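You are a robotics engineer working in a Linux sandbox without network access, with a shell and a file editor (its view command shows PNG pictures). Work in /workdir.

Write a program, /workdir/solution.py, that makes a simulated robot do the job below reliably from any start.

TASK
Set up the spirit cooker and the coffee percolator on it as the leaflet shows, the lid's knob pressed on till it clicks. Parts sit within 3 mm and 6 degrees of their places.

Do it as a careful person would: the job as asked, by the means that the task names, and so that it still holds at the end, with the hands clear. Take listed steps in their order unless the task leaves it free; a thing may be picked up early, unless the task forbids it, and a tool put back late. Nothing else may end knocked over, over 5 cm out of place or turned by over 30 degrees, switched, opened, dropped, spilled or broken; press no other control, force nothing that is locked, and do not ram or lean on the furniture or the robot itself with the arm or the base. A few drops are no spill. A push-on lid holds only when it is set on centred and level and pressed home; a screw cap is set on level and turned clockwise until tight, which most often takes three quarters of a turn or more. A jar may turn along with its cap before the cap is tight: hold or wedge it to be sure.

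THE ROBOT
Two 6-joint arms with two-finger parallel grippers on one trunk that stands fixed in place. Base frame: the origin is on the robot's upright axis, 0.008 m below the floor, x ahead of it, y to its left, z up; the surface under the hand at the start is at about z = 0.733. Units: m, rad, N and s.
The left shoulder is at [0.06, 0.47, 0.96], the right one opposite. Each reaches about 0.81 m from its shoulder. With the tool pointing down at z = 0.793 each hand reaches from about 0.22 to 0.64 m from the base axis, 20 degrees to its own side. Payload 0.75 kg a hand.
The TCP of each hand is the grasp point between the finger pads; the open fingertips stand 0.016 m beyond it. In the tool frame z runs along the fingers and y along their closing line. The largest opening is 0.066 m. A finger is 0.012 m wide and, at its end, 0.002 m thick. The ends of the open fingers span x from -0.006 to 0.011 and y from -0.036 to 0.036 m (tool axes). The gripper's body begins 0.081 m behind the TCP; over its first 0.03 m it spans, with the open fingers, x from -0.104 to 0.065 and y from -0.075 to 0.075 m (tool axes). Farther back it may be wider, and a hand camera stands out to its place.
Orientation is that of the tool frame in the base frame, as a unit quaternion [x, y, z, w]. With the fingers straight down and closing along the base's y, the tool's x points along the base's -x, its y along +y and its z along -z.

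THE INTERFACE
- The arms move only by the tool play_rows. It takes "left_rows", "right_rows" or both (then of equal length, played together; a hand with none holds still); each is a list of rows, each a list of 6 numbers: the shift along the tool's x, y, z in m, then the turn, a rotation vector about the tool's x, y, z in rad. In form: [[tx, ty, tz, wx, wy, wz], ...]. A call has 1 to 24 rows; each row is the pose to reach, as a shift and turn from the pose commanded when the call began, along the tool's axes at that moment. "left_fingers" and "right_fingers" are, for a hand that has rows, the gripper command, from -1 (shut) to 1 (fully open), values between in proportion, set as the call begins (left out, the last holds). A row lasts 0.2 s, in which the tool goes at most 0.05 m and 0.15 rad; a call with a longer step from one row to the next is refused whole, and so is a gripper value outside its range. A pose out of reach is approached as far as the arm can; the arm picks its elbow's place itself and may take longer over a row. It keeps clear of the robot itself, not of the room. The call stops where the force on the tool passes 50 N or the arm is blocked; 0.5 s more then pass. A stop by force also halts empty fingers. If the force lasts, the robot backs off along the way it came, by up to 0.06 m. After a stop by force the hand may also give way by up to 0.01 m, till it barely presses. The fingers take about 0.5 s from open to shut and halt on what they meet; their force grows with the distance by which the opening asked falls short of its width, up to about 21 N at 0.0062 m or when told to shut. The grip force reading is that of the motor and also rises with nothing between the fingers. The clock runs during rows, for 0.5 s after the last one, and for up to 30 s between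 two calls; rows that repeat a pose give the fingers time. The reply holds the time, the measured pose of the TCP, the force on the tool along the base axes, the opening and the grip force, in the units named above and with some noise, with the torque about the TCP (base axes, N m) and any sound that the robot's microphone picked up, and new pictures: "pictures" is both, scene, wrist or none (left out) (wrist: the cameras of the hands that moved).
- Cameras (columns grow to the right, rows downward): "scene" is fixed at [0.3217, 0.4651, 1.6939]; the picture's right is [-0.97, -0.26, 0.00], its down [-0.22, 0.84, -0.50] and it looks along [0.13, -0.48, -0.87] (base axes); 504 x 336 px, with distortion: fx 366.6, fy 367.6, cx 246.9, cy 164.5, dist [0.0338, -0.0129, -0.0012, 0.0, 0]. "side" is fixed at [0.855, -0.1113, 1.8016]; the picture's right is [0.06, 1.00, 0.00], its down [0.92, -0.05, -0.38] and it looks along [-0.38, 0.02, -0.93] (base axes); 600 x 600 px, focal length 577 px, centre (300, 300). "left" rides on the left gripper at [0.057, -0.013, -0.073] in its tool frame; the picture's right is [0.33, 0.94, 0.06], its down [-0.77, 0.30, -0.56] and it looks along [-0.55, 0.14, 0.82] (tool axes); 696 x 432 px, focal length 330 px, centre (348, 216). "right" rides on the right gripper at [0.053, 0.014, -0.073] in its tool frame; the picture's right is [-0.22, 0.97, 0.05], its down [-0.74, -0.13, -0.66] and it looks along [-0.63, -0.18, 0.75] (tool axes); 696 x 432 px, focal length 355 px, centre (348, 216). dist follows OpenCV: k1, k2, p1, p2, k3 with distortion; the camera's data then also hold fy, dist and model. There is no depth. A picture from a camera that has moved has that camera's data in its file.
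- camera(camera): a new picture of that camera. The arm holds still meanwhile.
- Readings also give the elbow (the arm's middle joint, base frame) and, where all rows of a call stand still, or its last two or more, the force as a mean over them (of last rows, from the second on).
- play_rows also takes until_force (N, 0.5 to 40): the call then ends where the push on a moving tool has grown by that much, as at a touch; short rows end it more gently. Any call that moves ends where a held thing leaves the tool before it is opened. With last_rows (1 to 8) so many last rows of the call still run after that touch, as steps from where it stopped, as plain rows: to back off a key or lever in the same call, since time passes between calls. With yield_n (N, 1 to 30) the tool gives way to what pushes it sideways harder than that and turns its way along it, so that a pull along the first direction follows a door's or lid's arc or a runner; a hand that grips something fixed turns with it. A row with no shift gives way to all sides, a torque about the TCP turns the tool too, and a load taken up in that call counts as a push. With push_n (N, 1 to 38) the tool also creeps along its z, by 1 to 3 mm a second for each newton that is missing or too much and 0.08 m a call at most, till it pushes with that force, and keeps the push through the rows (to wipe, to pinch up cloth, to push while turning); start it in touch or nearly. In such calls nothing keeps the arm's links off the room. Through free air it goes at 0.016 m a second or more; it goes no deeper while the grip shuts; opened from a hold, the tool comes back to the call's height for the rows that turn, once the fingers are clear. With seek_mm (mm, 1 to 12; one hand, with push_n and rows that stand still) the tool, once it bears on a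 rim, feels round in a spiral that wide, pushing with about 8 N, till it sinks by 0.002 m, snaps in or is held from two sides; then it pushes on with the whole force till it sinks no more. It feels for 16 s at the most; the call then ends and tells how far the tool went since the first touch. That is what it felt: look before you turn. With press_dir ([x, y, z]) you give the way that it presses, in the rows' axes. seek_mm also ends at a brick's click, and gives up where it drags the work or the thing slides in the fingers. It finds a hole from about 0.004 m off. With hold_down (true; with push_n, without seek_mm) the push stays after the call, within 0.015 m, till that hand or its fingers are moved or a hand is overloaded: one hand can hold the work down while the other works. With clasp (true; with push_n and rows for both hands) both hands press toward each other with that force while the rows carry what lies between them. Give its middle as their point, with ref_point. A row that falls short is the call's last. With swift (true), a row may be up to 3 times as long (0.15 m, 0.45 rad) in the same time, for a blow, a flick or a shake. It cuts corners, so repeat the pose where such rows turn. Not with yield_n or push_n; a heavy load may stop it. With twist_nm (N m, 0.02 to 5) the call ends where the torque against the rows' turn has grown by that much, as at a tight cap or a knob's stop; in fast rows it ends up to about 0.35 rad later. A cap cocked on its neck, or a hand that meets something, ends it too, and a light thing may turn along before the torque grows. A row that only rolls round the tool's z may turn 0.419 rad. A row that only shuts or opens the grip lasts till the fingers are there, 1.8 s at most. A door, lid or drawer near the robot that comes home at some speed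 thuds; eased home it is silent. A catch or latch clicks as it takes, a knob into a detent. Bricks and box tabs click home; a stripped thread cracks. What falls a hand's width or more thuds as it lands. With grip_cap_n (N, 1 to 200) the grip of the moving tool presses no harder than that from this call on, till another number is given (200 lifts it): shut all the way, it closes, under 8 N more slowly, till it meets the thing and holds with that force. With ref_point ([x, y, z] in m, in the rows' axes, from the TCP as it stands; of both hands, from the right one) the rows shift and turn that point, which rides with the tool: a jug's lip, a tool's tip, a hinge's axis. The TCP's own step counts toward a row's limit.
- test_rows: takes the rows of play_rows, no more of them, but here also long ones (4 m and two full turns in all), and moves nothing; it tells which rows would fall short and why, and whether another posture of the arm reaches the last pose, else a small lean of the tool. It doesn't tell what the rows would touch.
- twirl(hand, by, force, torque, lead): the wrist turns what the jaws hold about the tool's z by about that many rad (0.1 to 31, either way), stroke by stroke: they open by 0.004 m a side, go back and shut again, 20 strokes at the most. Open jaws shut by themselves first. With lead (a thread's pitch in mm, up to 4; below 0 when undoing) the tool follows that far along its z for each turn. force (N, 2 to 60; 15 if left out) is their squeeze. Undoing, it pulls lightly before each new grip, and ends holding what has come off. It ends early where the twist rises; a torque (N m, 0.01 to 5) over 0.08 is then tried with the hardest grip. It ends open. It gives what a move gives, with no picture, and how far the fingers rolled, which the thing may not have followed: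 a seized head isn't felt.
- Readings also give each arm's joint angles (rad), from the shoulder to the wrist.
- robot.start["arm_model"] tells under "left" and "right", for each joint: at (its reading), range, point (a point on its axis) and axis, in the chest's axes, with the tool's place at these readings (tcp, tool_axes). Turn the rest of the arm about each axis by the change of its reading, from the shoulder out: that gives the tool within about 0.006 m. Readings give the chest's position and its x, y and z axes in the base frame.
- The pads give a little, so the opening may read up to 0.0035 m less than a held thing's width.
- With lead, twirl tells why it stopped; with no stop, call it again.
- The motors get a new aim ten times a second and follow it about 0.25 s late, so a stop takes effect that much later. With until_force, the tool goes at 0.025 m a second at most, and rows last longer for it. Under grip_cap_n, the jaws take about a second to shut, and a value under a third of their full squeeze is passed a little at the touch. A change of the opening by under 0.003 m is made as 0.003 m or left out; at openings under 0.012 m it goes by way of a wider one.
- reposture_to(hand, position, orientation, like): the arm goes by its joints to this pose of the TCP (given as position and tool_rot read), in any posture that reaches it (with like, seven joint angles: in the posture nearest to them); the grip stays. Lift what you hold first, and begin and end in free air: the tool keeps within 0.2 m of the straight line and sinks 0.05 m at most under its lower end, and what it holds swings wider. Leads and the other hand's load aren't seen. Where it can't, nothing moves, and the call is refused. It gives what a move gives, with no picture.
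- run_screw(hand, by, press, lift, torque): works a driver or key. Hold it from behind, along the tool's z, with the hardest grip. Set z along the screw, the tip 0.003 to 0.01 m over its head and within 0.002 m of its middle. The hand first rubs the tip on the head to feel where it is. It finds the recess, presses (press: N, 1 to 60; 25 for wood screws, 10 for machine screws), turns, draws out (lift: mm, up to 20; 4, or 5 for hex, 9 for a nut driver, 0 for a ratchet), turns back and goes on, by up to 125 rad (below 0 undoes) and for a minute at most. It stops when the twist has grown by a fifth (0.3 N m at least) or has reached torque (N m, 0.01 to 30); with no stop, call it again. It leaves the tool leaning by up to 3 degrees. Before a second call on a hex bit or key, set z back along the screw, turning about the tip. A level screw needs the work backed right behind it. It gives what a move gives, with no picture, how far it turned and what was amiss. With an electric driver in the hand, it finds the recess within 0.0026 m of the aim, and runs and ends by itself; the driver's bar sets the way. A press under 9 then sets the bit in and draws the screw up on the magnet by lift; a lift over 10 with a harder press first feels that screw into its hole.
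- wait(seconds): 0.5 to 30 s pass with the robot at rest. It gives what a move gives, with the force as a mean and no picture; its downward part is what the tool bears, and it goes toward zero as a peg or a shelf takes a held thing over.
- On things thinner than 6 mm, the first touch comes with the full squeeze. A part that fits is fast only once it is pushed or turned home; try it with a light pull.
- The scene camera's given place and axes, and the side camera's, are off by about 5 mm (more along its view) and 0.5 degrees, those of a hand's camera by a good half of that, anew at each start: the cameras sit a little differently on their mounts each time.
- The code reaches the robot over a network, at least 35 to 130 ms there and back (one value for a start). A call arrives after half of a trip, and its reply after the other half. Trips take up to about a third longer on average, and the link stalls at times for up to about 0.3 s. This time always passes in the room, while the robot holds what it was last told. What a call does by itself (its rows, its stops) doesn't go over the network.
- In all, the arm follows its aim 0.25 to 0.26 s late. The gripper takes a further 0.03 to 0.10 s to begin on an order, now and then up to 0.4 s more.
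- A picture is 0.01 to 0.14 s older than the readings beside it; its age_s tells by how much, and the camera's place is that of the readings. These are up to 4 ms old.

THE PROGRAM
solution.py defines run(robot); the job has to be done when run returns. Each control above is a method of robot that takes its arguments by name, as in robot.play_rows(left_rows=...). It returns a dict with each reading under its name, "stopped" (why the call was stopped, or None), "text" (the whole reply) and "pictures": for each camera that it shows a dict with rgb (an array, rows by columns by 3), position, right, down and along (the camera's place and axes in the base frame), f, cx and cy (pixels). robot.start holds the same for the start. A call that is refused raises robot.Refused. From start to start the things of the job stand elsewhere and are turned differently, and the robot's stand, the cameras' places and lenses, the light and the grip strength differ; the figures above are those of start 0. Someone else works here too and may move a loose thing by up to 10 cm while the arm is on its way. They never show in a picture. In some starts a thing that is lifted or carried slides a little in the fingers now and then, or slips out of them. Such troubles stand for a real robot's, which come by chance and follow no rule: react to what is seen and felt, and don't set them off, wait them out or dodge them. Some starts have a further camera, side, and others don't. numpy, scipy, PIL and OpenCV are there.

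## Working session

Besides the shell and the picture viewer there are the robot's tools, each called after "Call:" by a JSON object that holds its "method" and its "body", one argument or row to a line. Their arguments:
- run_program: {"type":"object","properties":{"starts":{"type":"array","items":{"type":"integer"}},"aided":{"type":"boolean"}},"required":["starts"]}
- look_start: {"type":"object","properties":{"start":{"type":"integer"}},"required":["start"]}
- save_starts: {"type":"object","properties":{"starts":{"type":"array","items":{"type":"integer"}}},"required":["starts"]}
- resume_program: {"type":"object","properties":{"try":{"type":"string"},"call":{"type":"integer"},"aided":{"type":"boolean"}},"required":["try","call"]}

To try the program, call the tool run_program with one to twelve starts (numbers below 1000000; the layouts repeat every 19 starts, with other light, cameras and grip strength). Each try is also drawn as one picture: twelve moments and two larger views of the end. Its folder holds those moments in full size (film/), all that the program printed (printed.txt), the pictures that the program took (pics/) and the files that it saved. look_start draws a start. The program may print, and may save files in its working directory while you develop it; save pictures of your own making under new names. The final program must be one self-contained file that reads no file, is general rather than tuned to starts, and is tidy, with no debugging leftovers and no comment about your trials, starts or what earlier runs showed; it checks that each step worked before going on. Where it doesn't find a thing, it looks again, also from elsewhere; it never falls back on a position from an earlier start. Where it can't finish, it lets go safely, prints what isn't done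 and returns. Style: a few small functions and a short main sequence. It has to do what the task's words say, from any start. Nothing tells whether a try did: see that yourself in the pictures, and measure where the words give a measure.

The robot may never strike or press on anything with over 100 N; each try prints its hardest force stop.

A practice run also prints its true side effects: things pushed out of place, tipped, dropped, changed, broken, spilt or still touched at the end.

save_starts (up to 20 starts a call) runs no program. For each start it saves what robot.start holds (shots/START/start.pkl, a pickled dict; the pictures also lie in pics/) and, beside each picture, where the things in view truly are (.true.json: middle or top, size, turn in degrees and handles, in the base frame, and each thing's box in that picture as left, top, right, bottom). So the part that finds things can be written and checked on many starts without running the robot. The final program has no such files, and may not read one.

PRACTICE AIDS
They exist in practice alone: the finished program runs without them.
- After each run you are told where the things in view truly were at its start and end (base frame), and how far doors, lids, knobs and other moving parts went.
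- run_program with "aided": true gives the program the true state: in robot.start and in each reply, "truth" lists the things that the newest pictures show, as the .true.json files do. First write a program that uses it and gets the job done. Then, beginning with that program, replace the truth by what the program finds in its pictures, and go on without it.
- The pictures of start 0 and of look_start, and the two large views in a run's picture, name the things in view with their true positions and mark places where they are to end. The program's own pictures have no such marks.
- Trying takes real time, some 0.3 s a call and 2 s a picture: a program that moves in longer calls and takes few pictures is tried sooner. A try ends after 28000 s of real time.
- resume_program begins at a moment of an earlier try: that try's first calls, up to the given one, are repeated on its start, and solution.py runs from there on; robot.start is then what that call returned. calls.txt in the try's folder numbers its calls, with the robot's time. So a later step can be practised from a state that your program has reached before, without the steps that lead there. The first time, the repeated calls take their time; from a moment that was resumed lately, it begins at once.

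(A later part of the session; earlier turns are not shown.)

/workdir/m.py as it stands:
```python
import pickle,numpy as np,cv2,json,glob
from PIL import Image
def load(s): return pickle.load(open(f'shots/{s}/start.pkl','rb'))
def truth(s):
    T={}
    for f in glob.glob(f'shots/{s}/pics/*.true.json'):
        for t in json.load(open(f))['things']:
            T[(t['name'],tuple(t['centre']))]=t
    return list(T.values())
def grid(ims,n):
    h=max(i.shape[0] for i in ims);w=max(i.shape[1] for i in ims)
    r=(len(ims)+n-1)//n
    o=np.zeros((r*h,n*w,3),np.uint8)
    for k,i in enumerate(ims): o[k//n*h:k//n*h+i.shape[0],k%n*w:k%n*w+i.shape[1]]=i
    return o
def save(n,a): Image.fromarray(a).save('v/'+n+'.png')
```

View /workdir/v/a.png

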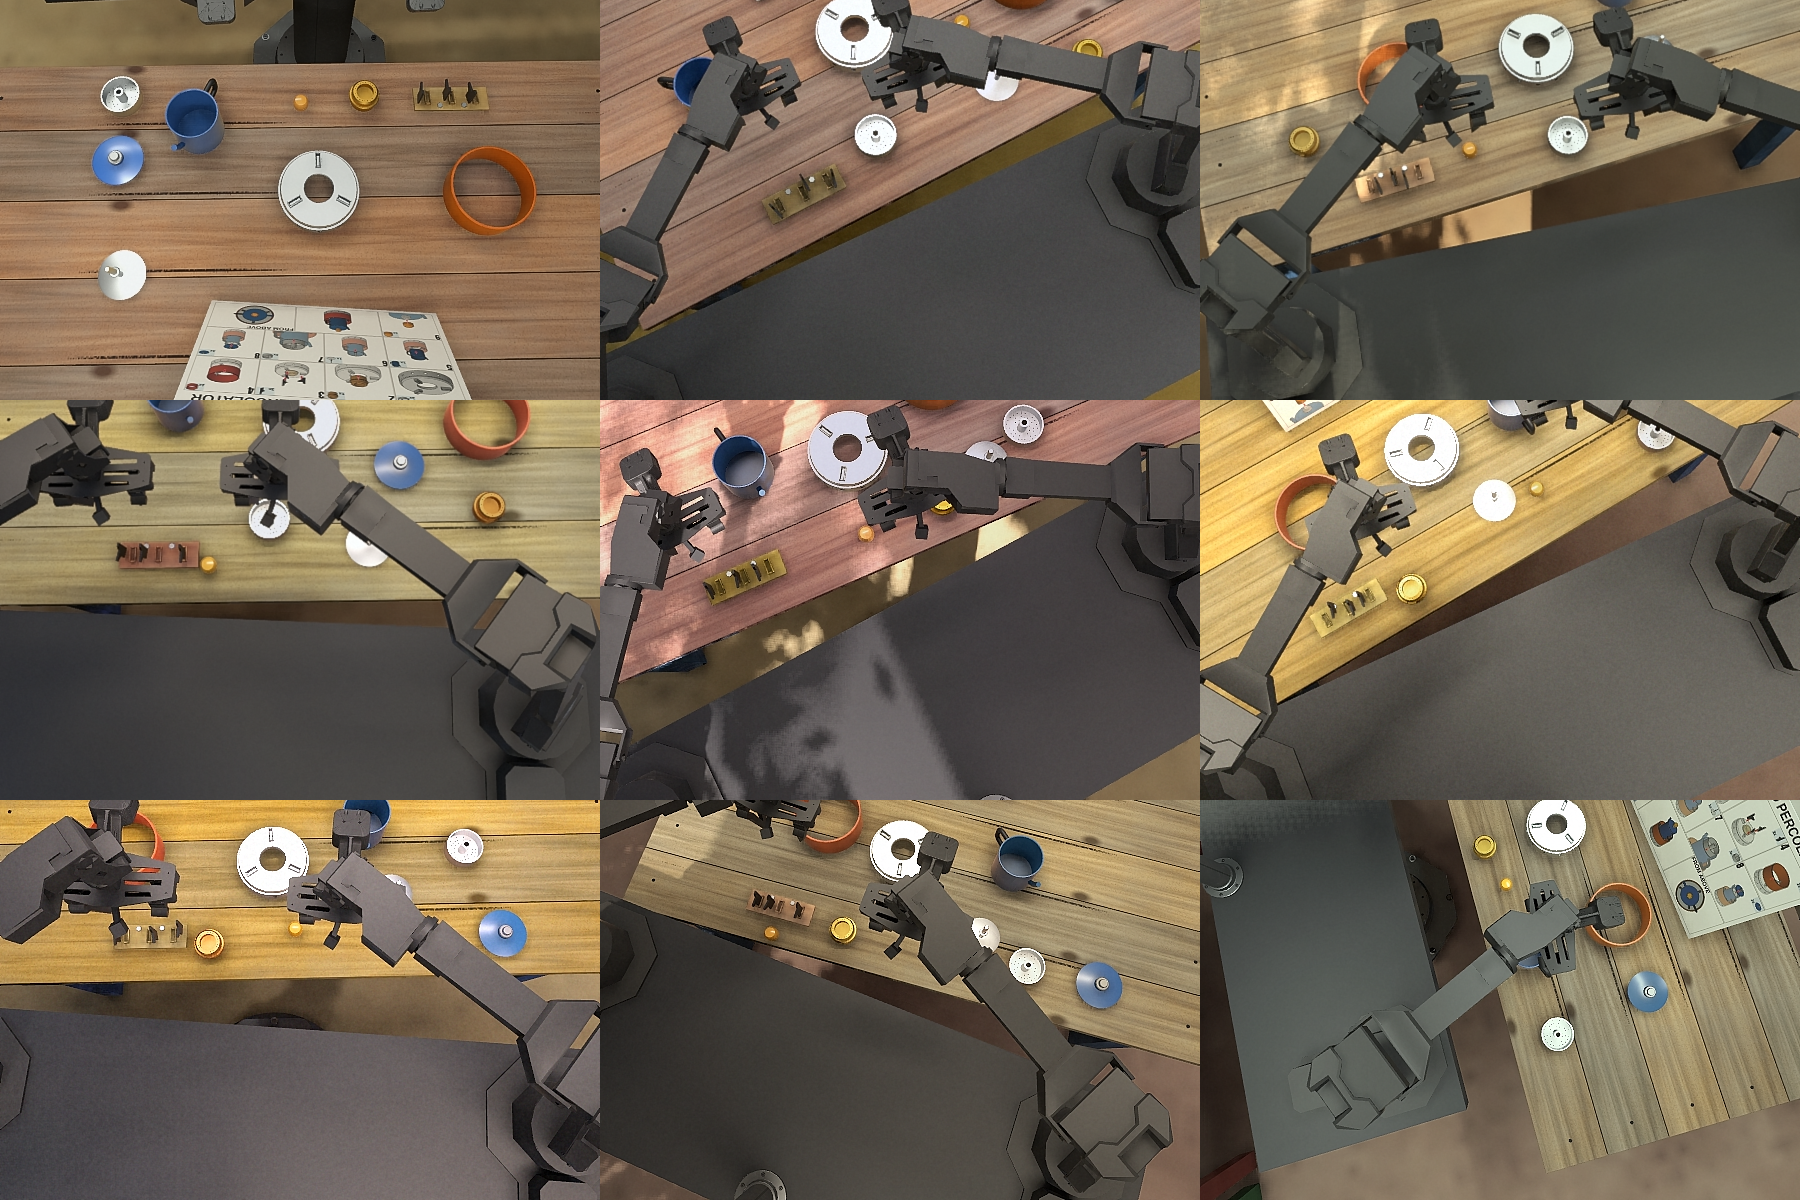

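View /workdir/v/b.png

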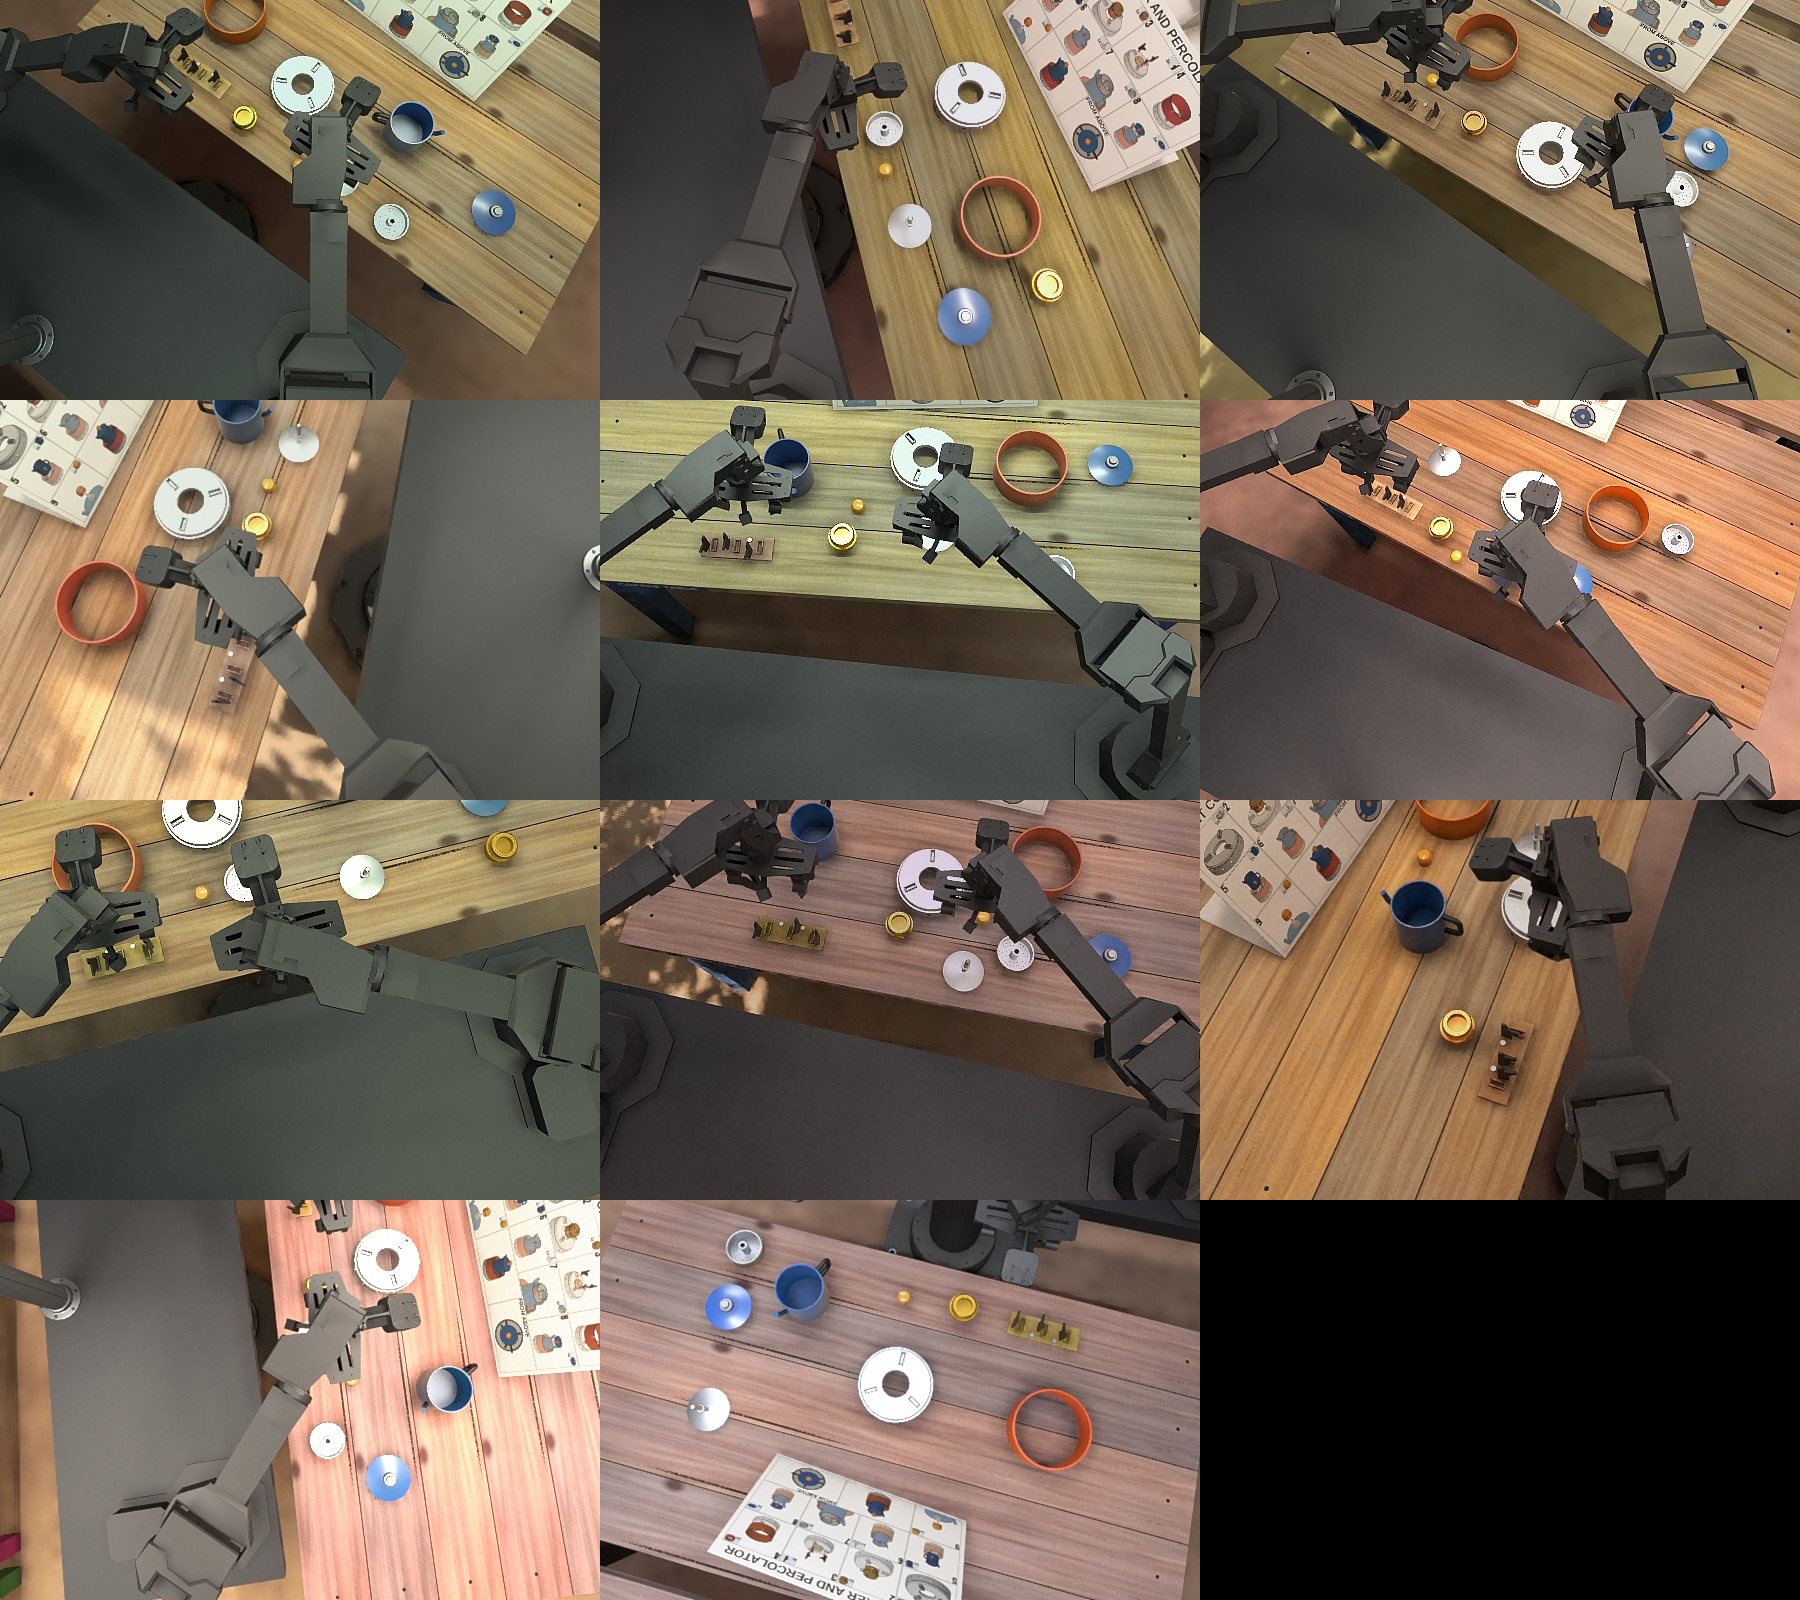

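View /workdir/v/c.png

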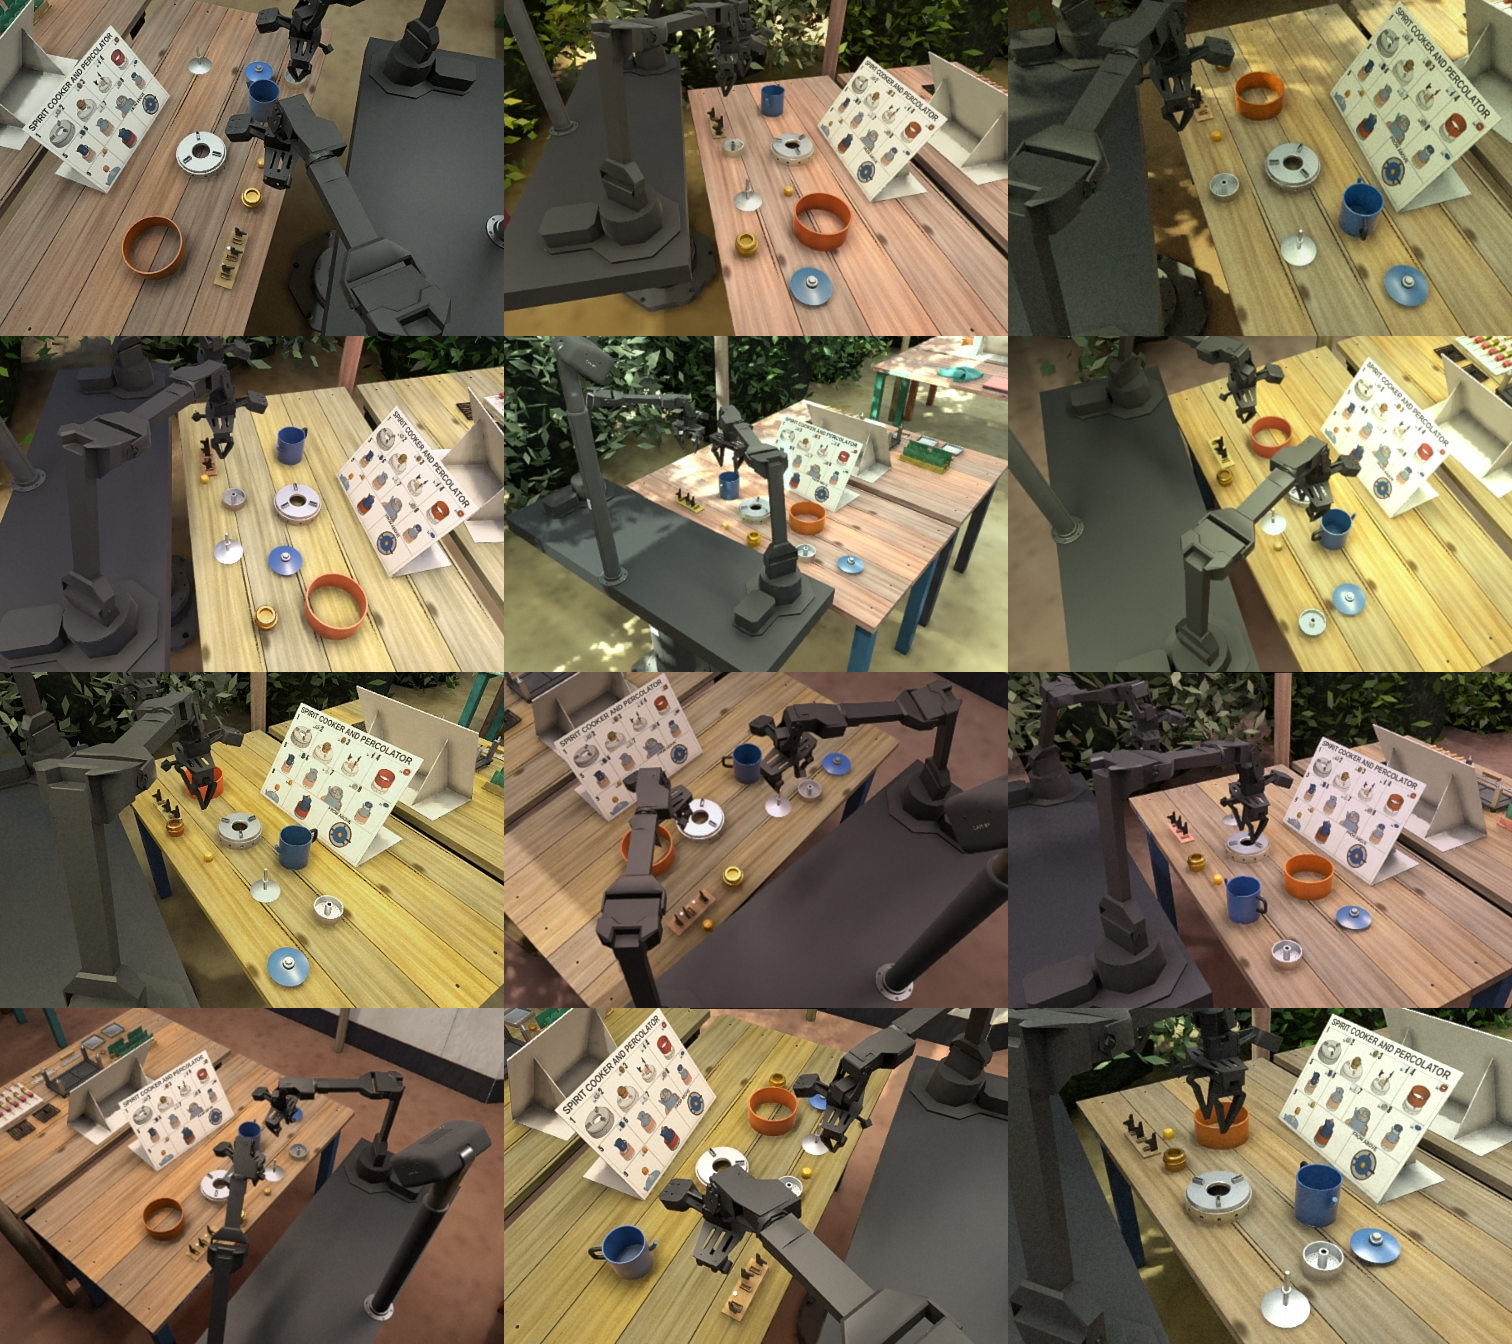

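```bash
cd /workdir; ls; python3 -c "
from m import *
import collections
D=collections.defaultdict(list)
for s in range(19):
  for t in truth(s): D[t['name']].append((s,t['centre'][0],t['centre'][1],t['yaw'],t['size'][0],t['tilt']))
for k,v in D.items():
  print(k,len(v)); print('  ',' '.join(f'{a[0]}:({a[1]:.2f},{a[2]:.2f},{a[3]:.0f})' for a in v)); print('   size',min(a[4] for a in v),max(a[4] for a in v),'tilt',max(a[5] for a in v))
for s in range(20):
  S=load(s)
  from scipy.spatial.transform import Rotation as R
  for h in ['left','right']:
    p=S['pictures'][h]; Rt=R.from_quat(S[h+'_tool_rot']).as_matrix()
    print(s,h,np.round(Rt.T@(p['position']-S[h+'_position']),3),np.round(Rt.T@p['right'],2),np.round(Rt.T@p['along'],2),p['f'],p['rgb'].shape,p.get('dist'))
"
```

```text
m.py
o.txt
pics
shots
start0
v
spirit cooker base 19
   0:(0.60,-0.06,-32) 1:(0.54,-0.13,-56) 2:(0.53,-0.02,-159) 3:(0.55,-0.12,-4) 4:(0.47,-0.08,54) 5:(0.51,-0.03,110) 6:(0.49,0.01,158) 7:(0.51,0.01,103) 8:(0.54,-0.06,81) 9:(0.53,-0.12,-94) 10:(0.56,-0.01,-120) 11:(0.41,-0.10,-84) 12:(0.56,0.02,1) 13:(0.62,-0.08,-165) 14:(0.55,-0.02,142) 15:(0.55,-0.02,-101) 16:(0.53,-0.02,-82) 17:(0.37,-0.14,-87) 18:(0.49,-0.01,-175)
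   size 0.139 0.151 tilt 0
brass spirit burner 19
   0:(0.42,0.04,-22) 1:(0.32,-0.51,-86) 2:(0.43,0.43,-101) 3:(0.40,-0.46,136) 4:(0.31,-0.19,88) 5:(0.27,0.09,62) 6:(0.32,0.12,142) 7:(0.29,0.07,7) 8:(0.36,-0.07,41) 9:(0.39,-0.05,29) 10:(0.56,-0.41,70) 11:(0.38,0.08,-42) 12:(0.42,0.04,62) 13:(0.43,0.07,127) 14:(0.39,0.15,-174) 15:(0.35,-0.54,107) 16:(0.42,0.03,-112) 17:(0.42,0.12,-74) 18:(0.33,-0.04,-81)
   size 0.056 0.06 tilt 0
pot rest 57
   0:(0.42,0.24,9) 0:(0.41,0.20,-1) 0:(0.42,0.15,-7) 1:(0.28,0.13,20) 1:(0.31,0.07,7) 1:(0.30,0.02,-10) 2:(0.32,0.31,12) 2:(0.33,0.28,6) 2:(0.32,0.26,6) 3:(0.29,0.18,-8) 3:(0.29,0.15,-2) 3:(0.29,0.08,3) 4:(0.36,0.26,0) 4:(0.35,0.21,-14) 4:(0.35,0.17,-5) 5:(0.30,0.24,-8) 5:(0.29,0.20,0) 5:(0.29,0.18,0) 6:(0.32,0.29,13) 6:(0.33,0.22,17) 6:(0.34,0.17,4) 7:(0.28,0.27,6) 7:(0.29,0.24,-4) 7:(0.29,0.17,6) 8:(0.39,0.21,-5) 8:(0.39,0.17,14) 8:(0.40,0.12,8) 9:(0.42,0.16,5) 9:(0.41,0.12,0) 9:(0.42,0.07,-7) 10:(0.36,0.33,-12) 10:(0.37,0.24,4) 10:(0.35,0.20,-13) 11:(0.32,0.29,19) 11:(0.33,0.24,-12) 11:(0.34,0.16,13) 12:(0.41,0.36,6) 12:(0.39,0.33,-15) 12:(0.39,0.24,1) 13:(0.38,0.34,-10) 13:(0.39,0.29,0) 13:(0.38,0.25,-6) 14:(0.41,0.35,6) 14:(0.41,0.30,2) 14:(0.41,0.26,7) 15:(0.31,0.23,0) 15:(0.32,0.20,-7) 15:(0.33,0.13,16) 16:(0.34,0.31,0) 16:(0.36,0.23,4) 16:(0.35,0.18,11) 17:(0.32,0.16,14) 17:(0.33,0.14,12) 17:(0.34,0.10,-1) 18:(0.33,0.24,3) 18:(0.33,0.22,4) 18:(0.30,0.14,-20)
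   size 0.03 0.032 tilt 0
orange wind shield 19
   0:(0.62,0.24,-41) 1:(0.53,-0.48,-171) 2:(0.51,0.25,-61) 3:(0.56,-0.46,-56) 4:(0.54,-0.29,89) 5:(0.47,0.20,28) 6:(0.50,0.30,-160) 7:(0.52,0.20,85) 8:(0.61,-0.31,-46) 9:(0.60,0.13,64) 10:(0.52,-0.27,-123) 11:(0.54,0.16,-176) 12:(0.67,0.25,-147) 13:(0.61,-0.29,-149) 14:(0.57,-0.23,-115) 15:(0.49,0.18,73) 16:(0.61,-0.24,-128) 17:(0.60,-0.29,-74) 18:(0.55,0.20,-69)
   size 0.14 0.152 tilt 0
blue percolator pot 19
   0:(0.46,-0.28,153) 1:(0.54,0.17,58) 2:(0.64,-0.21,-105) 3:(0.58,0.11,35) 4:(0.53,0.11,9) 5:(0.51,-0.22,-172) 6:(0.59,-0.16,4) 7:(0.57,-0.23,50) 8:(0.39,-0.33,-70) 9:(0.58,-0.37,108) 10:(0.65,0.32,31) 11:(0.58,-0.23,82) 12:(0.52,-0.18,4) 13:(0.56,0.20,21) 14:(0.37,-0.04,-129) 15:(0.57,-0.27,-55) 16:(0.58,0.24,-7) 17:(0.54,-0.03,178) 18:(0.56,-0.30,29)
   size 0.151 0.163 tilt 0
percolator stem 19
   0:(0.73,-0.42,7) 1:(0.35,-0.34,4) 2:(0.48,-0.24,-134) 3:(0.33,-0.25,61) 4:(0.34,-0.30,-119) 5:(0.36,-0.12,91) 6:(0.45,-0.23,-63) 7:(0.39,-0.21,39) 8:(0.59,0.14,32) 9:(0.41,-0.32,-18) 10:(0.36,-0.23,81) 11:(0.39,-0.42,-175) 12:(0.39,-0.16,-164) 13:(0.47,-0.11,97) 14:(0.57,0.22,-36) 15:(0.36,-0.28,-143) 16:(0.36,-0.12,-84) 17:(0.42,-0.26,109) 18:(0.31,-0.15,-164)
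   size 0.08 0.086 tilt 0
percolator basket 19
   0:(0.39,-0.44,11) 1:(0.34,-0.09,-49) 2:(0.35,-0.04,-127) 3:(0.36,-0.07,37) 4:(0.36,-0.39,-73) 5:(0.35,-0.45,-91) 6:(0.55,-0.36,112) 7:(0.36,-0.32,166) 8:(0.40,-0.52,-136) 9:(0.38,-0.46,-58) 10:(0.37,-0.03,157) 11:(0.50,-0.37,-96) 12:(0.31,-0.34,17) 13:(0.40,-0.35,16) 14:(0.58,-0.38,-11) 15:(0.40,-0.06,-93) 16:(0.41,-0.21,98) 17:(0.52,-0.47,37) 18:(0.30,-0.37,63)
   size 0.071 0.076 tilt 0
percolator lid 19
   0:(0.52,-0.44,-142) 1:(0.45,-0.64,-139) 2:(0.68,-0.38,48) 3:(0.48,-0.30,-22) 4:(0.42,-0.55,-58) 5:(0.48,-0.42,8) 6:(0.39,-0.44,75) 7:(0.38,-0.48,141) 8:(0.63,-0.49,52) 9:(0.53,-0.64,152) 10:(0.40,-0.41,162) 11:(0.62,-0.38,-10) 12:(0.45,-0.33,-84) 13:(0.65,-0.46,88) 14:(0.39,-0.18,-104) 15:(0.46,-0.54,-157) 16:(0.44,-0.40,176) 17:(0.33,-0.48,167) 18:(0.42,-0.47,-28)
   size 0.091 0.098 tilt 0
amber lid knob 19
   0:(0.42,-0.09,-93) 1:(0.48,-0.33,-64) 2:(0.36,0.14,101) 3:(0.28,0.03,38) 4:(0.32,-0.04,54) 5:(0.35,-0.20,-15) 6:(0.37,-0.04,-65) 7:(0.23,0.21,-124) 8:(0.39,-0.16,69) 9:(0.37,-0.22,-106) 10:(0.35,-0.11,-65) 11:(0.41,0.22,-17) 12:(0.42,-0.06,16) 13:(0.50,0.05,-84) 14:(0.34,0.09,7) 15:(0.40,0.02,96) 16:(0.47,-0.14,92) 17:(0.60,-0.17,157) 18:(0.37,-0.26,116)
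   size 0.028 0.03 tilt 0
0 left [ 0.058 -0.013 -0.074] [0.33 0.94 0.06] [-0.55  0.14  0.82] 329.9 (432, 696, 3) None
0 right [ 0.054  0.015 -0.073] [-0.22  0.97  0.05] [-0.63 -0.18  0.75] 355.4 (432, 696, 3) None
1 left [ 0.057 -0.01  -0.073] [0.14 0.99 0.  ] [-0.53  0.07  0.85] 352.5 (432, 696, 3) None
1 right [ 0.055  0.011 -0.069] [-0.29  0.96 -0.02] [-0.56 -0.15  0.81] 316.0 (432, 696, 3) None
2 left [ 0.055 -0.008 -0.073] [0.19 0.98 0.01] [-0.58  0.1   0.81] 314.9 (432, 696, 3) None
2 right [ 0.054  0.02  -0.072] [-0.31  0.95 -0.04] [-0.56 -0.15  0.82] 376.5 (432, 696, 3) None
3 left [ 0.059 -0.009 -0.073] [0.2  0.98 0.04] [-0.53  0.08  0.85] 322.6 (432, 696, 3) None
3 right [ 0.053  0.017 -0.074] [-0.27  0.96  0.04] [-0.59 -0.19  0.78] 329.0 (432, 696, 3) None
4 left [ 0.056 -0.02  -0.075] [ 0.28  0.96 -0.02] [-0.59  0.18  0.79] 359.7 (432, 696, 3) None
4 right [ 0.047  0.017 -0.071] [-0.29  0.95 -0.07] [-0.63 -0.14  0.77] 343.5 (432, 696, 3) None
5 left [ 0.052 -0.01  -0.069] [ 0.22  0.97 -0.09] [-0.52  0.19  0.83] 340.7 (432, 696, 3) None
5 right [ 0.048  0.012 -0.069] [-0.19  0.98  0.  ] [-0.53 -0.1   0.84] 390.2 (432, 696, 3) None
6 left [ 0.048 -0.018 -0.074] [0.21 0.98 0.04] [-0.59  0.1   0.8 ] 323.5 (432, 696, 3) None
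6 right [ 0.05   0.017 -0.074] [-0.25  0.97 -0.05] [-0.55 -0.09  0.83] 381.3 (432, 696, 3) None
7 left [ 0.052 -0.01  -0.069] [0.27 0.96 0.04] [-0.54  0.11  0.83] 358.1 (432, 696, 3) None
7 right [ 0.052  0.018 -0.074] [-0.3   0.95  0.02] [-0.55 -0.19  0.81] 345.0 (432, 696, 3) None
8 left [ 0.052 -0.011 -0.07 ] [ 0.23  0.97 -0.04] [-0.59  0.17  0.79] 355.6 (432, 696, 3) None
8 right [ 0.055  0.019 -0.074] [-0.29  0.96  0.05] [-0.56 -0.21  0.8 ] 333.0 (432, 696, 3) None
9 left [ 0.055 -0.013 -0.074] [0.3  0.95 0.02] [-0.59  0.17  0.79] 368.8 (432, 696, 3) None
9 right [ 0.052  0.011 -0.073] [-0.28  0.96 -0.04] [-0.53 -0.12  0.84] 371.6 (432, 696, 3) None
10 left [ 0.051 -0.018 -0.073] [0.22 0.97 0.03] [-0.58  0.11  0.8 ] 356.1 (432, 696, 3) None
10 right [ 0.052  0.009 -0.074] [-0.16  0.99  0.  ] [-0.6  -0.1   0.79] 318.3 (432, 696, 3) None
11 left [ 0.047 -0.009 -0.069] [0.23 0.97 0.04] [-0.59  0.11  0.8 ] 314.9 (432, 696, 3) None
11 right [ 0.054  0.012 -0.07 ] [-0.17  0.99 -0.01] [-0.59 -0.1   0.8 ] 339.4 (432, 696, 3) None
12 left [ 0.059 -0.01  -0.075] [0.15 0.99 0.  ] [-0.62  0.1   0.77] 339.0 (432, 696, 3) None
12 right [ 0.049  0.009 -0.07 ] [-0.32  0.94 -0.07] [-0.57 -0.14  0.81] 331.7 (432, 696, 3) None
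13 left [ 0.05  -0.011 -0.073] [ 0.24  0.97 -0.06] [-0.51  0.18  0.84] 382.6 (432, 696, 3) None
13 right [ 0.048  0.009 -0.07 ] [-0.29  0.96  0.05] [-0.51 -0.2   0.84] 374.7 (432, 696, 3) None
14 left [ 0.055 -0.012 -0.073] [0.31 0.95 0.06] [-0.62  0.16  0.77] 376.7 (432, 696, 3) None
14 right [ 0.055  0.012 -0.073] [-0.35  0.94  0.01] [-0.54 -0.21  0.82] 366.6 (432, 696, 3) None
15 left [ 0.055 -0.011 -0.072] [0.23 0.97 0.05] [-0.54  0.08  0.84] 366.1 (432, 696, 3) None
15 right [ 0.052  0.019 -0.07 ] [-0.36  0.93 -0.02] [-0.5  -0.18  0.85] 360.4 (432, 696, 3) None
16 left [ 0.047 -0.017 -0.07 ] [0.2  0.98 0.04] [-0.53  0.07  0.84] 325.3 (432, 696, 3) None
16 right [ 0.054  0.011 -0.073] [-0.31  0.95 -0.04] [-0.52 -0.14  0.84] 337.6 (432, 696, 3) None
17 left [ 0.052 -0.014 -0.074] [0.24 0.97 0.07] [-0.64  0.1   0.76] 374.4 (432, 696, 3) None
17 right [ 0.049  0.017 -0.073] [-0.24  0.97  0.05] [-0.52 -0.17  0.84] 370.1 (432, 696, 3) None
18 left [ 0.048 -0.01  -0.07 ] [ 0.29  0.96 -0.02] [-0.57  0.19  0.8 ] 357.6 (432, 696, 3) None
18 right [ 0.054  0.014 -0.074] [-0.23  0.97  0.07] [-0.61 -0.2   0.76] 379.9 (432, 696, 3) None
19 left [ 0.045 -0.014 -0.069] [0.19 0.98 0.01] [-0.6   0.11  0.8 ] 324.2 (432, 696, 3) None
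19 right [ 0.054  0.018 -0.074] [-0.25  0.96  0.08] [-0.61 -0.22  0.76] 352.6 (432, 696, 3) None
```

```bash
cd /workdir; python3 -c "
from m import *
S=[load(s) for s in range(20)]
save('a',grid([cv2.resize(S[s]['pictures'][h]['rgb'],None,fx=.6,fy=.6,interpolation=cv2.INTER_AREA) for s in range(1,9) for h in ['left','right']],4))
"
```

```text
(no output)
```

View /workdir/v/a.png

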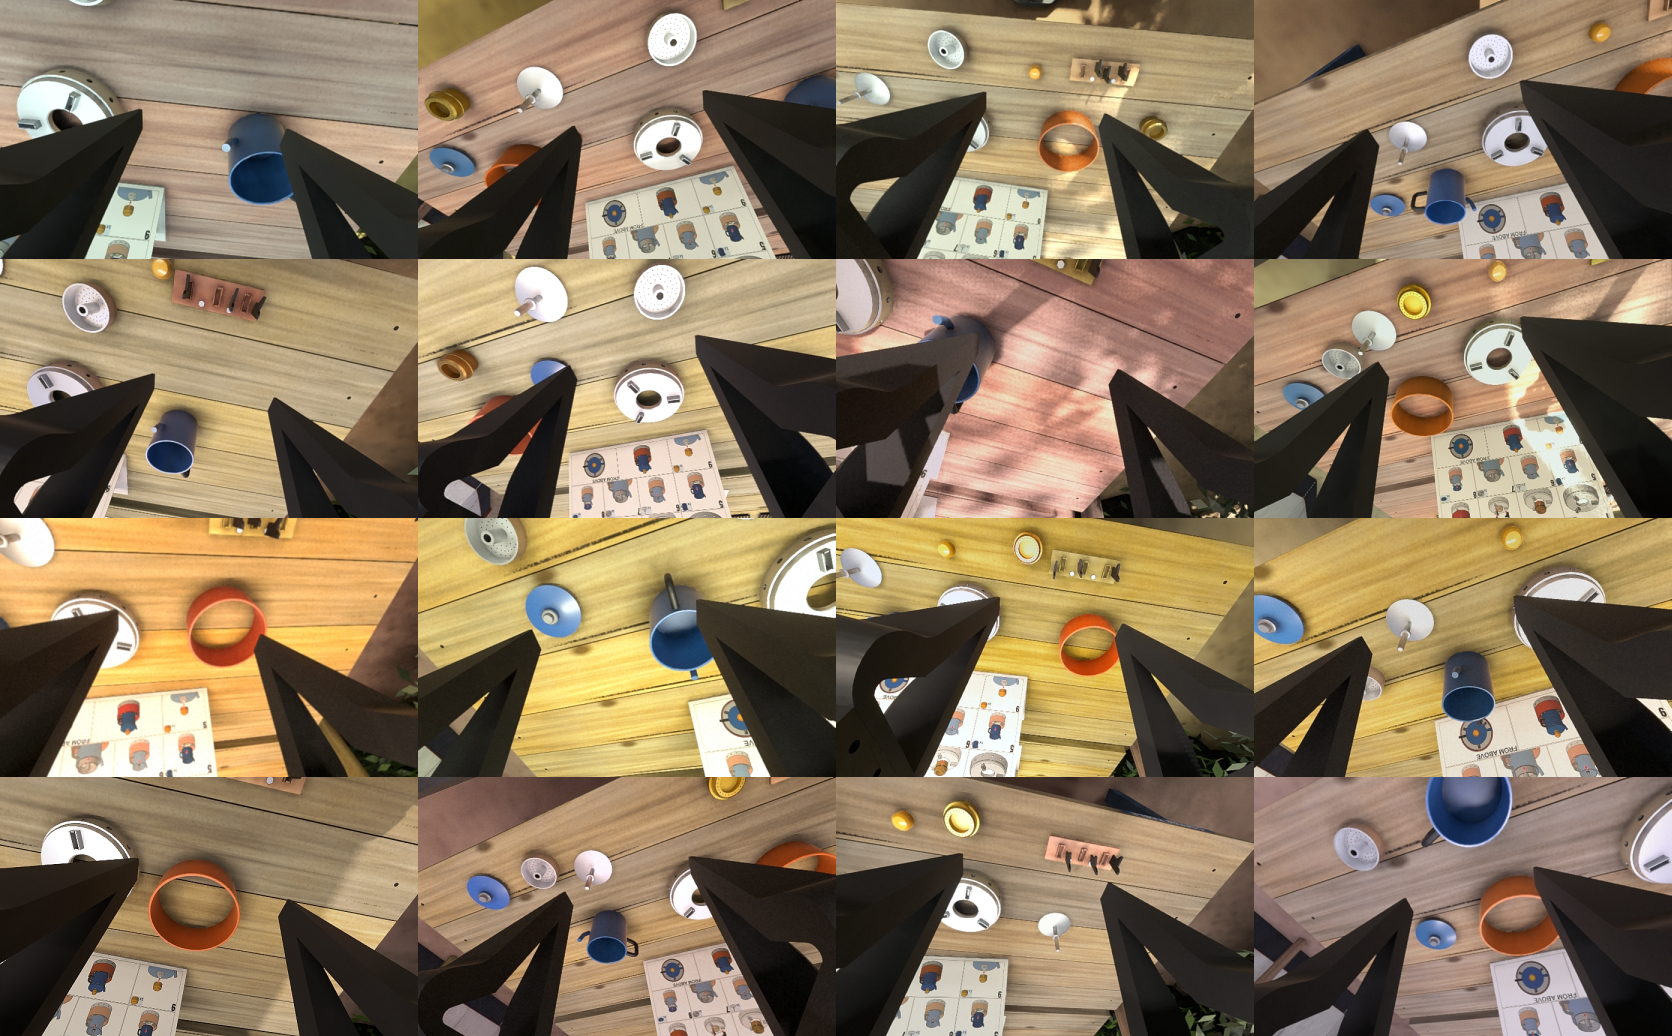

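```bash
cd /workdir; cat > lib0.py <<'E'
import numpy as np, pickle, time, os, sys
from scipy.spatial.transform import Rotation as Rot
def rv(v): return Rot.from_rotvec(v).as_matrix()
def lg(R): return Rot.from_matrix(R).as_rotvec()
DOWN=np.diag([-1.,1,-1])
def down(yaw=0,pitch=0): return rv([0,0,yaw])@rv([0,-pitch,0])@DOWN
LOG=[]
class Arm:
    def __init__(s,robot,h):
        s.r=robot;s.h=h;s.upd(robot.start);s.cp=s.p.copy();s.cR=s.R.copy()
    def upd(s,o):
        s.o=o;s.p=np.array(o[s.h+'_position']);s.R=Rot.from_quat(o[s.h+'_tool_rot']).as_matrix();s.f=np.array(o[s.h+'_force'])
    def go(s,p,R=None,step=.04,fingers=None,hold=0,**kw):
        p=np.array(p,float);R=s.cR if R is None else R
        while True:
            d=s.cR.T@(p-s.cp);w=lg(s.cR.T@R)
            n=max(1,int(np.ceil(max(np.linalg.norm(d)/step,np.linalg.norm(w)/.13))))
            m=min(n,24-hold)
            rows=[list(np.r_[d,w]*(k+1)/n) for k in range(m)]
            rows+=[rows[-1]]*hold
            a={s.h+'_rows':rows}
            if fingers is not None:a[s.h+'_fingers']=fingers
            o=s.r.play_rows(**a,**kw);s.upd(o)
            s.cp=s.cp+s.cR@d*m/n;s.cR=s.cR@rv(w*m/n)
            print(s.h,'t',o['time_s'],'cmd',s.cp.round(4),'err',((s.p-s.cp)*1e3).round(1),np.degrees(lg(s.R@s.cR.T)).round(1),'f',s.f,'w',o[s.h+'_width'],o['stopped'])
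            if m==n or o['stopped']:return o
    def pic(s,tag,cam=None):
        o=s.r.camera(camera=cam or s.h)
        LOG.append(dict(tag=tag,hand=s.h,cam=cam or s.h,o=o,last={k:v for k,v in s.o.items() if k!='pictures'}))
        return o
def dump(): pickle.dump(LOG,open('log.pkl','wb'))
E
cat lib0.py > solution.py; cat >> solution.py <<'E'
def run(robot):
    print(os.getcwd(),os.cpu_count(),sys.version)
    L,R=Arm(robot,'left'),Arm(robot,'right')
    T=robot.start['truth'];print(T)
    T=T['things'] if isinstance(T,dict) else T
    P={t['name'].split()[-1]:np.array(t['centre']) for t in T}
    L.go([.35,.3,1.0],down())
    for y in [-.2,-.08,.04]:
      for z,x in [(1.0,.68),(1.1,.72)]:
        o=R.go([x,y,z],down(0,.6),fingers=1); o=R.pic('leaflet')
    print(o['text'],list(o))
    print(R.o['text'])
    R.go([.5,-.2,1.0],down())
    for n in ['base','knob','pot','basket','lid','stem']:
        c=P[n]
        top=2*c[2]-.733
        R.go([c[0],c[1],.93],down());
        R.go([c[0]+.01,c[1],top+.06],down());R.pic(n)
        R.go([c[0]-.02,c[1],max(top+.03,.86)],down(0,.6));R.pic(n)
        R.go([c[0],c[1],.93],down());
    R.go([.35,-.3,1.0],down())
    for n in ['burner','rest','shield']:
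        c=P[n]
        top=2*c[2]-.733
        L.go([c[0],c[1],.93],down());
        L.go([c[0]+.01,c[1],top+.04],down());L.pic(n)
        L.go([c[0],c[1]+.01,top+.04],down(-1.57,.6));L.pic(n)
        L.go([c[0],c[1],.93],down());
    dump()
E
```

```text
(no output)
```

Call:
{"method": "run_program", "body": {
  "starts": [0],
  "aided": true
}}

```text
start 0: the program ran to its end; ended at 81 s after 69 calls; force stops 2, the hardest at 74 N; side effects: none; picture: runs/002_start0/film.png
truly, at the start (base frame, m): spirit cooker base middle [0.6, -0.064, 0.759], turned -32.0 degrees; brass spirit burner middle [0.416, 0.038, 0.755], turned -22.0 degrees; pot rest middle [0.423, 0.244, 0.766], turned 9.0 degrees; pot rest middle [0.414, 0.199, 0.766], turned -1.0 degrees; pot rest middle [0.417, 0.148, 0.766], turned -7.0 degrees; orange wind shield middle [0.621, 0.243, 0.766], turned -41.0 degrees; blue percolator pot middle [0.458, -0.283, 0.782], turned 153.0 degrees; percolator stem middle [0.728, -0.421, 0.778], turned 7.0 degrees; percolator basket middle [0.388, -0.44, 0.753], turned 11.0 degrees; percolator lid middle [0.517, -0.441, 0.751], turned -142.0 degrees; amber lid knob middle [0.418, -0.087, 0.745], turned -93.0 degrees
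truly, at the end (base frame, m): spirit cooker base middle [0.6, -0.064, 0.759], turned -32.0 degrees; brass spirit burner middle [0.416, 0.038, 0.755], turned -22.0 degrees; pot rest middle [0.423, 0.244, 0.766], turned 9.0 degrees; pot rest middle [0.414, 0.199, 0.766], turned -1.0 degrees; pot rest middle [0.417, 0.148, 0.766], turned -7.0 degrees; orange wind shield middle [0.615, 0.243, 0.766], turned -43.0 degrees; blue percolator pot middle [0.345, -0.359, 0.782], turned 118.0 degrees; percolator stem middle [0.728, -0.421, 0.778], turned 7.0 degrees; percolator basket middle [0.388, -0.44, 0.753], turned 11.0 degrees; percolator lid middle [0.517, -0.441, 0.751], turned -142.0 degrees; amber lid knob middle [0.418, -0.087, 0.745], turned -93.0 degrees; leaflet middle [0.889, -0.079, 0.856], turned -96.0 degrees
 3.1 11.4  3.6] f [ 4.2 -3.1 -2.5] w 0.063 None
right t 37.0 cmd [ 0.388 -0.44   0.93 ] err [ -59.3 -129.8  -61. ] [ 2.6 10.2  2.2] f [-4.7  1.3 -0.6] w 0.063 None
right t 38.4 cmd [ 0.517 -0.441  0.93 ] err [ -67.3 -127.4  -83. ] [ 2.4 11.   2.4] f [-6.8  1.6  0.2] w 0.063 None
right t 39.6 cmd [ 0.527 -0.441  0.829] err [ -75.3 -122.7  -79.7] [ 2.3 10.4  2.5] f [-0.2 -1.6 11.1] w 0.0627 None
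right t 41.3 cmd [ 0.497 -0.441  0.86 ] err [ -73.9 -120.7  -87. ] [ 3.2 12.2  3.3] f [ 5.  -1.6 -2.9] w 0.063 None
right t 43.1 cmd [ 0.517 -0.441  0.93 ] err [ -61.2 -125.6  -87. ] [ 2.8 10.7  2.3] f [-7.2  1.6  0.3] w 0.063 None
right t 44.8 cmd [ 0.728 -0.421  0.93 ] err [-110.6 -125.2 -117.5] [ 2.6 11.2  2.5] f [-10.    1.6   1.5] w 0.063 None
right t 45.8 cmd [ 0.738 -0.421  0.883] err [-119.2 -123.  -101.8] [ 2.5 10.8  2.4] f [ 3.4 -1.2  1.9] w 0.063 None
right t 47.5 cmd [ 0.708 -0.421  0.86 ] err [-126.7 -118.8 -109.6] [ 2.6 12.2  2.7] f [ 7.7 -1.6 -1.8] w 0.0627 None
right t 49.3 cmd [ 0.728 -0.421  0.93 ] err [-111.7 -121.7 -103.9] [ 2.5 10.3  2.5] f [-5.1  0.8  0.7] w 0.063 None
right t 52.1 cmd [ 0.35 -0.3   1.  ] err [ -95.3 -144.   -31.9] [ 2.3 10.6  2.4] f [4.7 0.8 1.1] w 0.063 None
left t 54.2 cmd [0.416 0.038 0.93 ] err [-2.  -1.3 -4. ] [0.2 0.7 0. ] f [-7.6  9.7 -2.2] w 0.0659 None
left t 55.4 cmd [0.426 0.038 0.817] err [-4.3 -6.7  4.9] [-0.1  0.5  0.1] f [ 0.7 -0.7  1.4] w 0.0659 None
left t 58.7 cmd [0.416 0.048 0.817] err [ -5.3  -1.8 -12.9] [0.8 0.8 0. ] f [ 3.1 -4.4 -1.7] w 0.0659 None
left t 62.0 cmd [0.416 0.038 0.93 ] err [-2.5 -0.7 -2.5] [ 0.   0.2 -0.3] f [-7.3  9.  -2.8] w 0.0659 None
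left t 63.2 cmd [0.417 0.148 0.93 ] err [ -5.5  -6.1 -17. ] [1.3 1.5 0. ] f [ 6.9 -6.4 -0.5] w 0.0659 None
left t 64.4 cmd [0.427 0.148 0.839] err [-1.6 -4.3  4.7] [-0.2  0.  -0. ] f [ 0.7 -0.8  1.9] w 0.0659 None
left t 67.8 cmd [0.417 0.158 0.839] err [-3.4 -3.8 -1.7] [-0.   0.4  0.1] f [ 0.5 -0.3  1.2] w 0.0659 None
left t 71.0 cmd [0.417 0.148 0.93 ] err [-4.9  0.5 -2.2] [-0.3  0.5 -0.1] f [-5.7  6.1 -1.4] w 0.0659 None
left t 73.0 cmd [0.621 0.243 0.93 ] err [-34.9 -17.4  -5.2] [-0.1  0.7  0.1] f [-6.4  2.3  0. ] w 0.0659 None
left t 74.2 cmd [0.631 0.243 0.839] err [-38.7 -16.8  -7.2] [0.  0.9 0.1] f [ 4.7 -2.2  2.1] w 0.0659 None
left t 77.6 cmd [0.621 0.253 0.839] err [-37.5 -18.   -5.9] [-0.3  0.6  0.3] f [-9.4  2.   0.5] w 0.0659 None
left t 81.1 cmd [0.621 0.243 0.93 ] err [-35.2 -15.1  -5.6] [-0.5  0.7  0. ] f [-10.2   4.6  -0.6] w 0.0659 None
```

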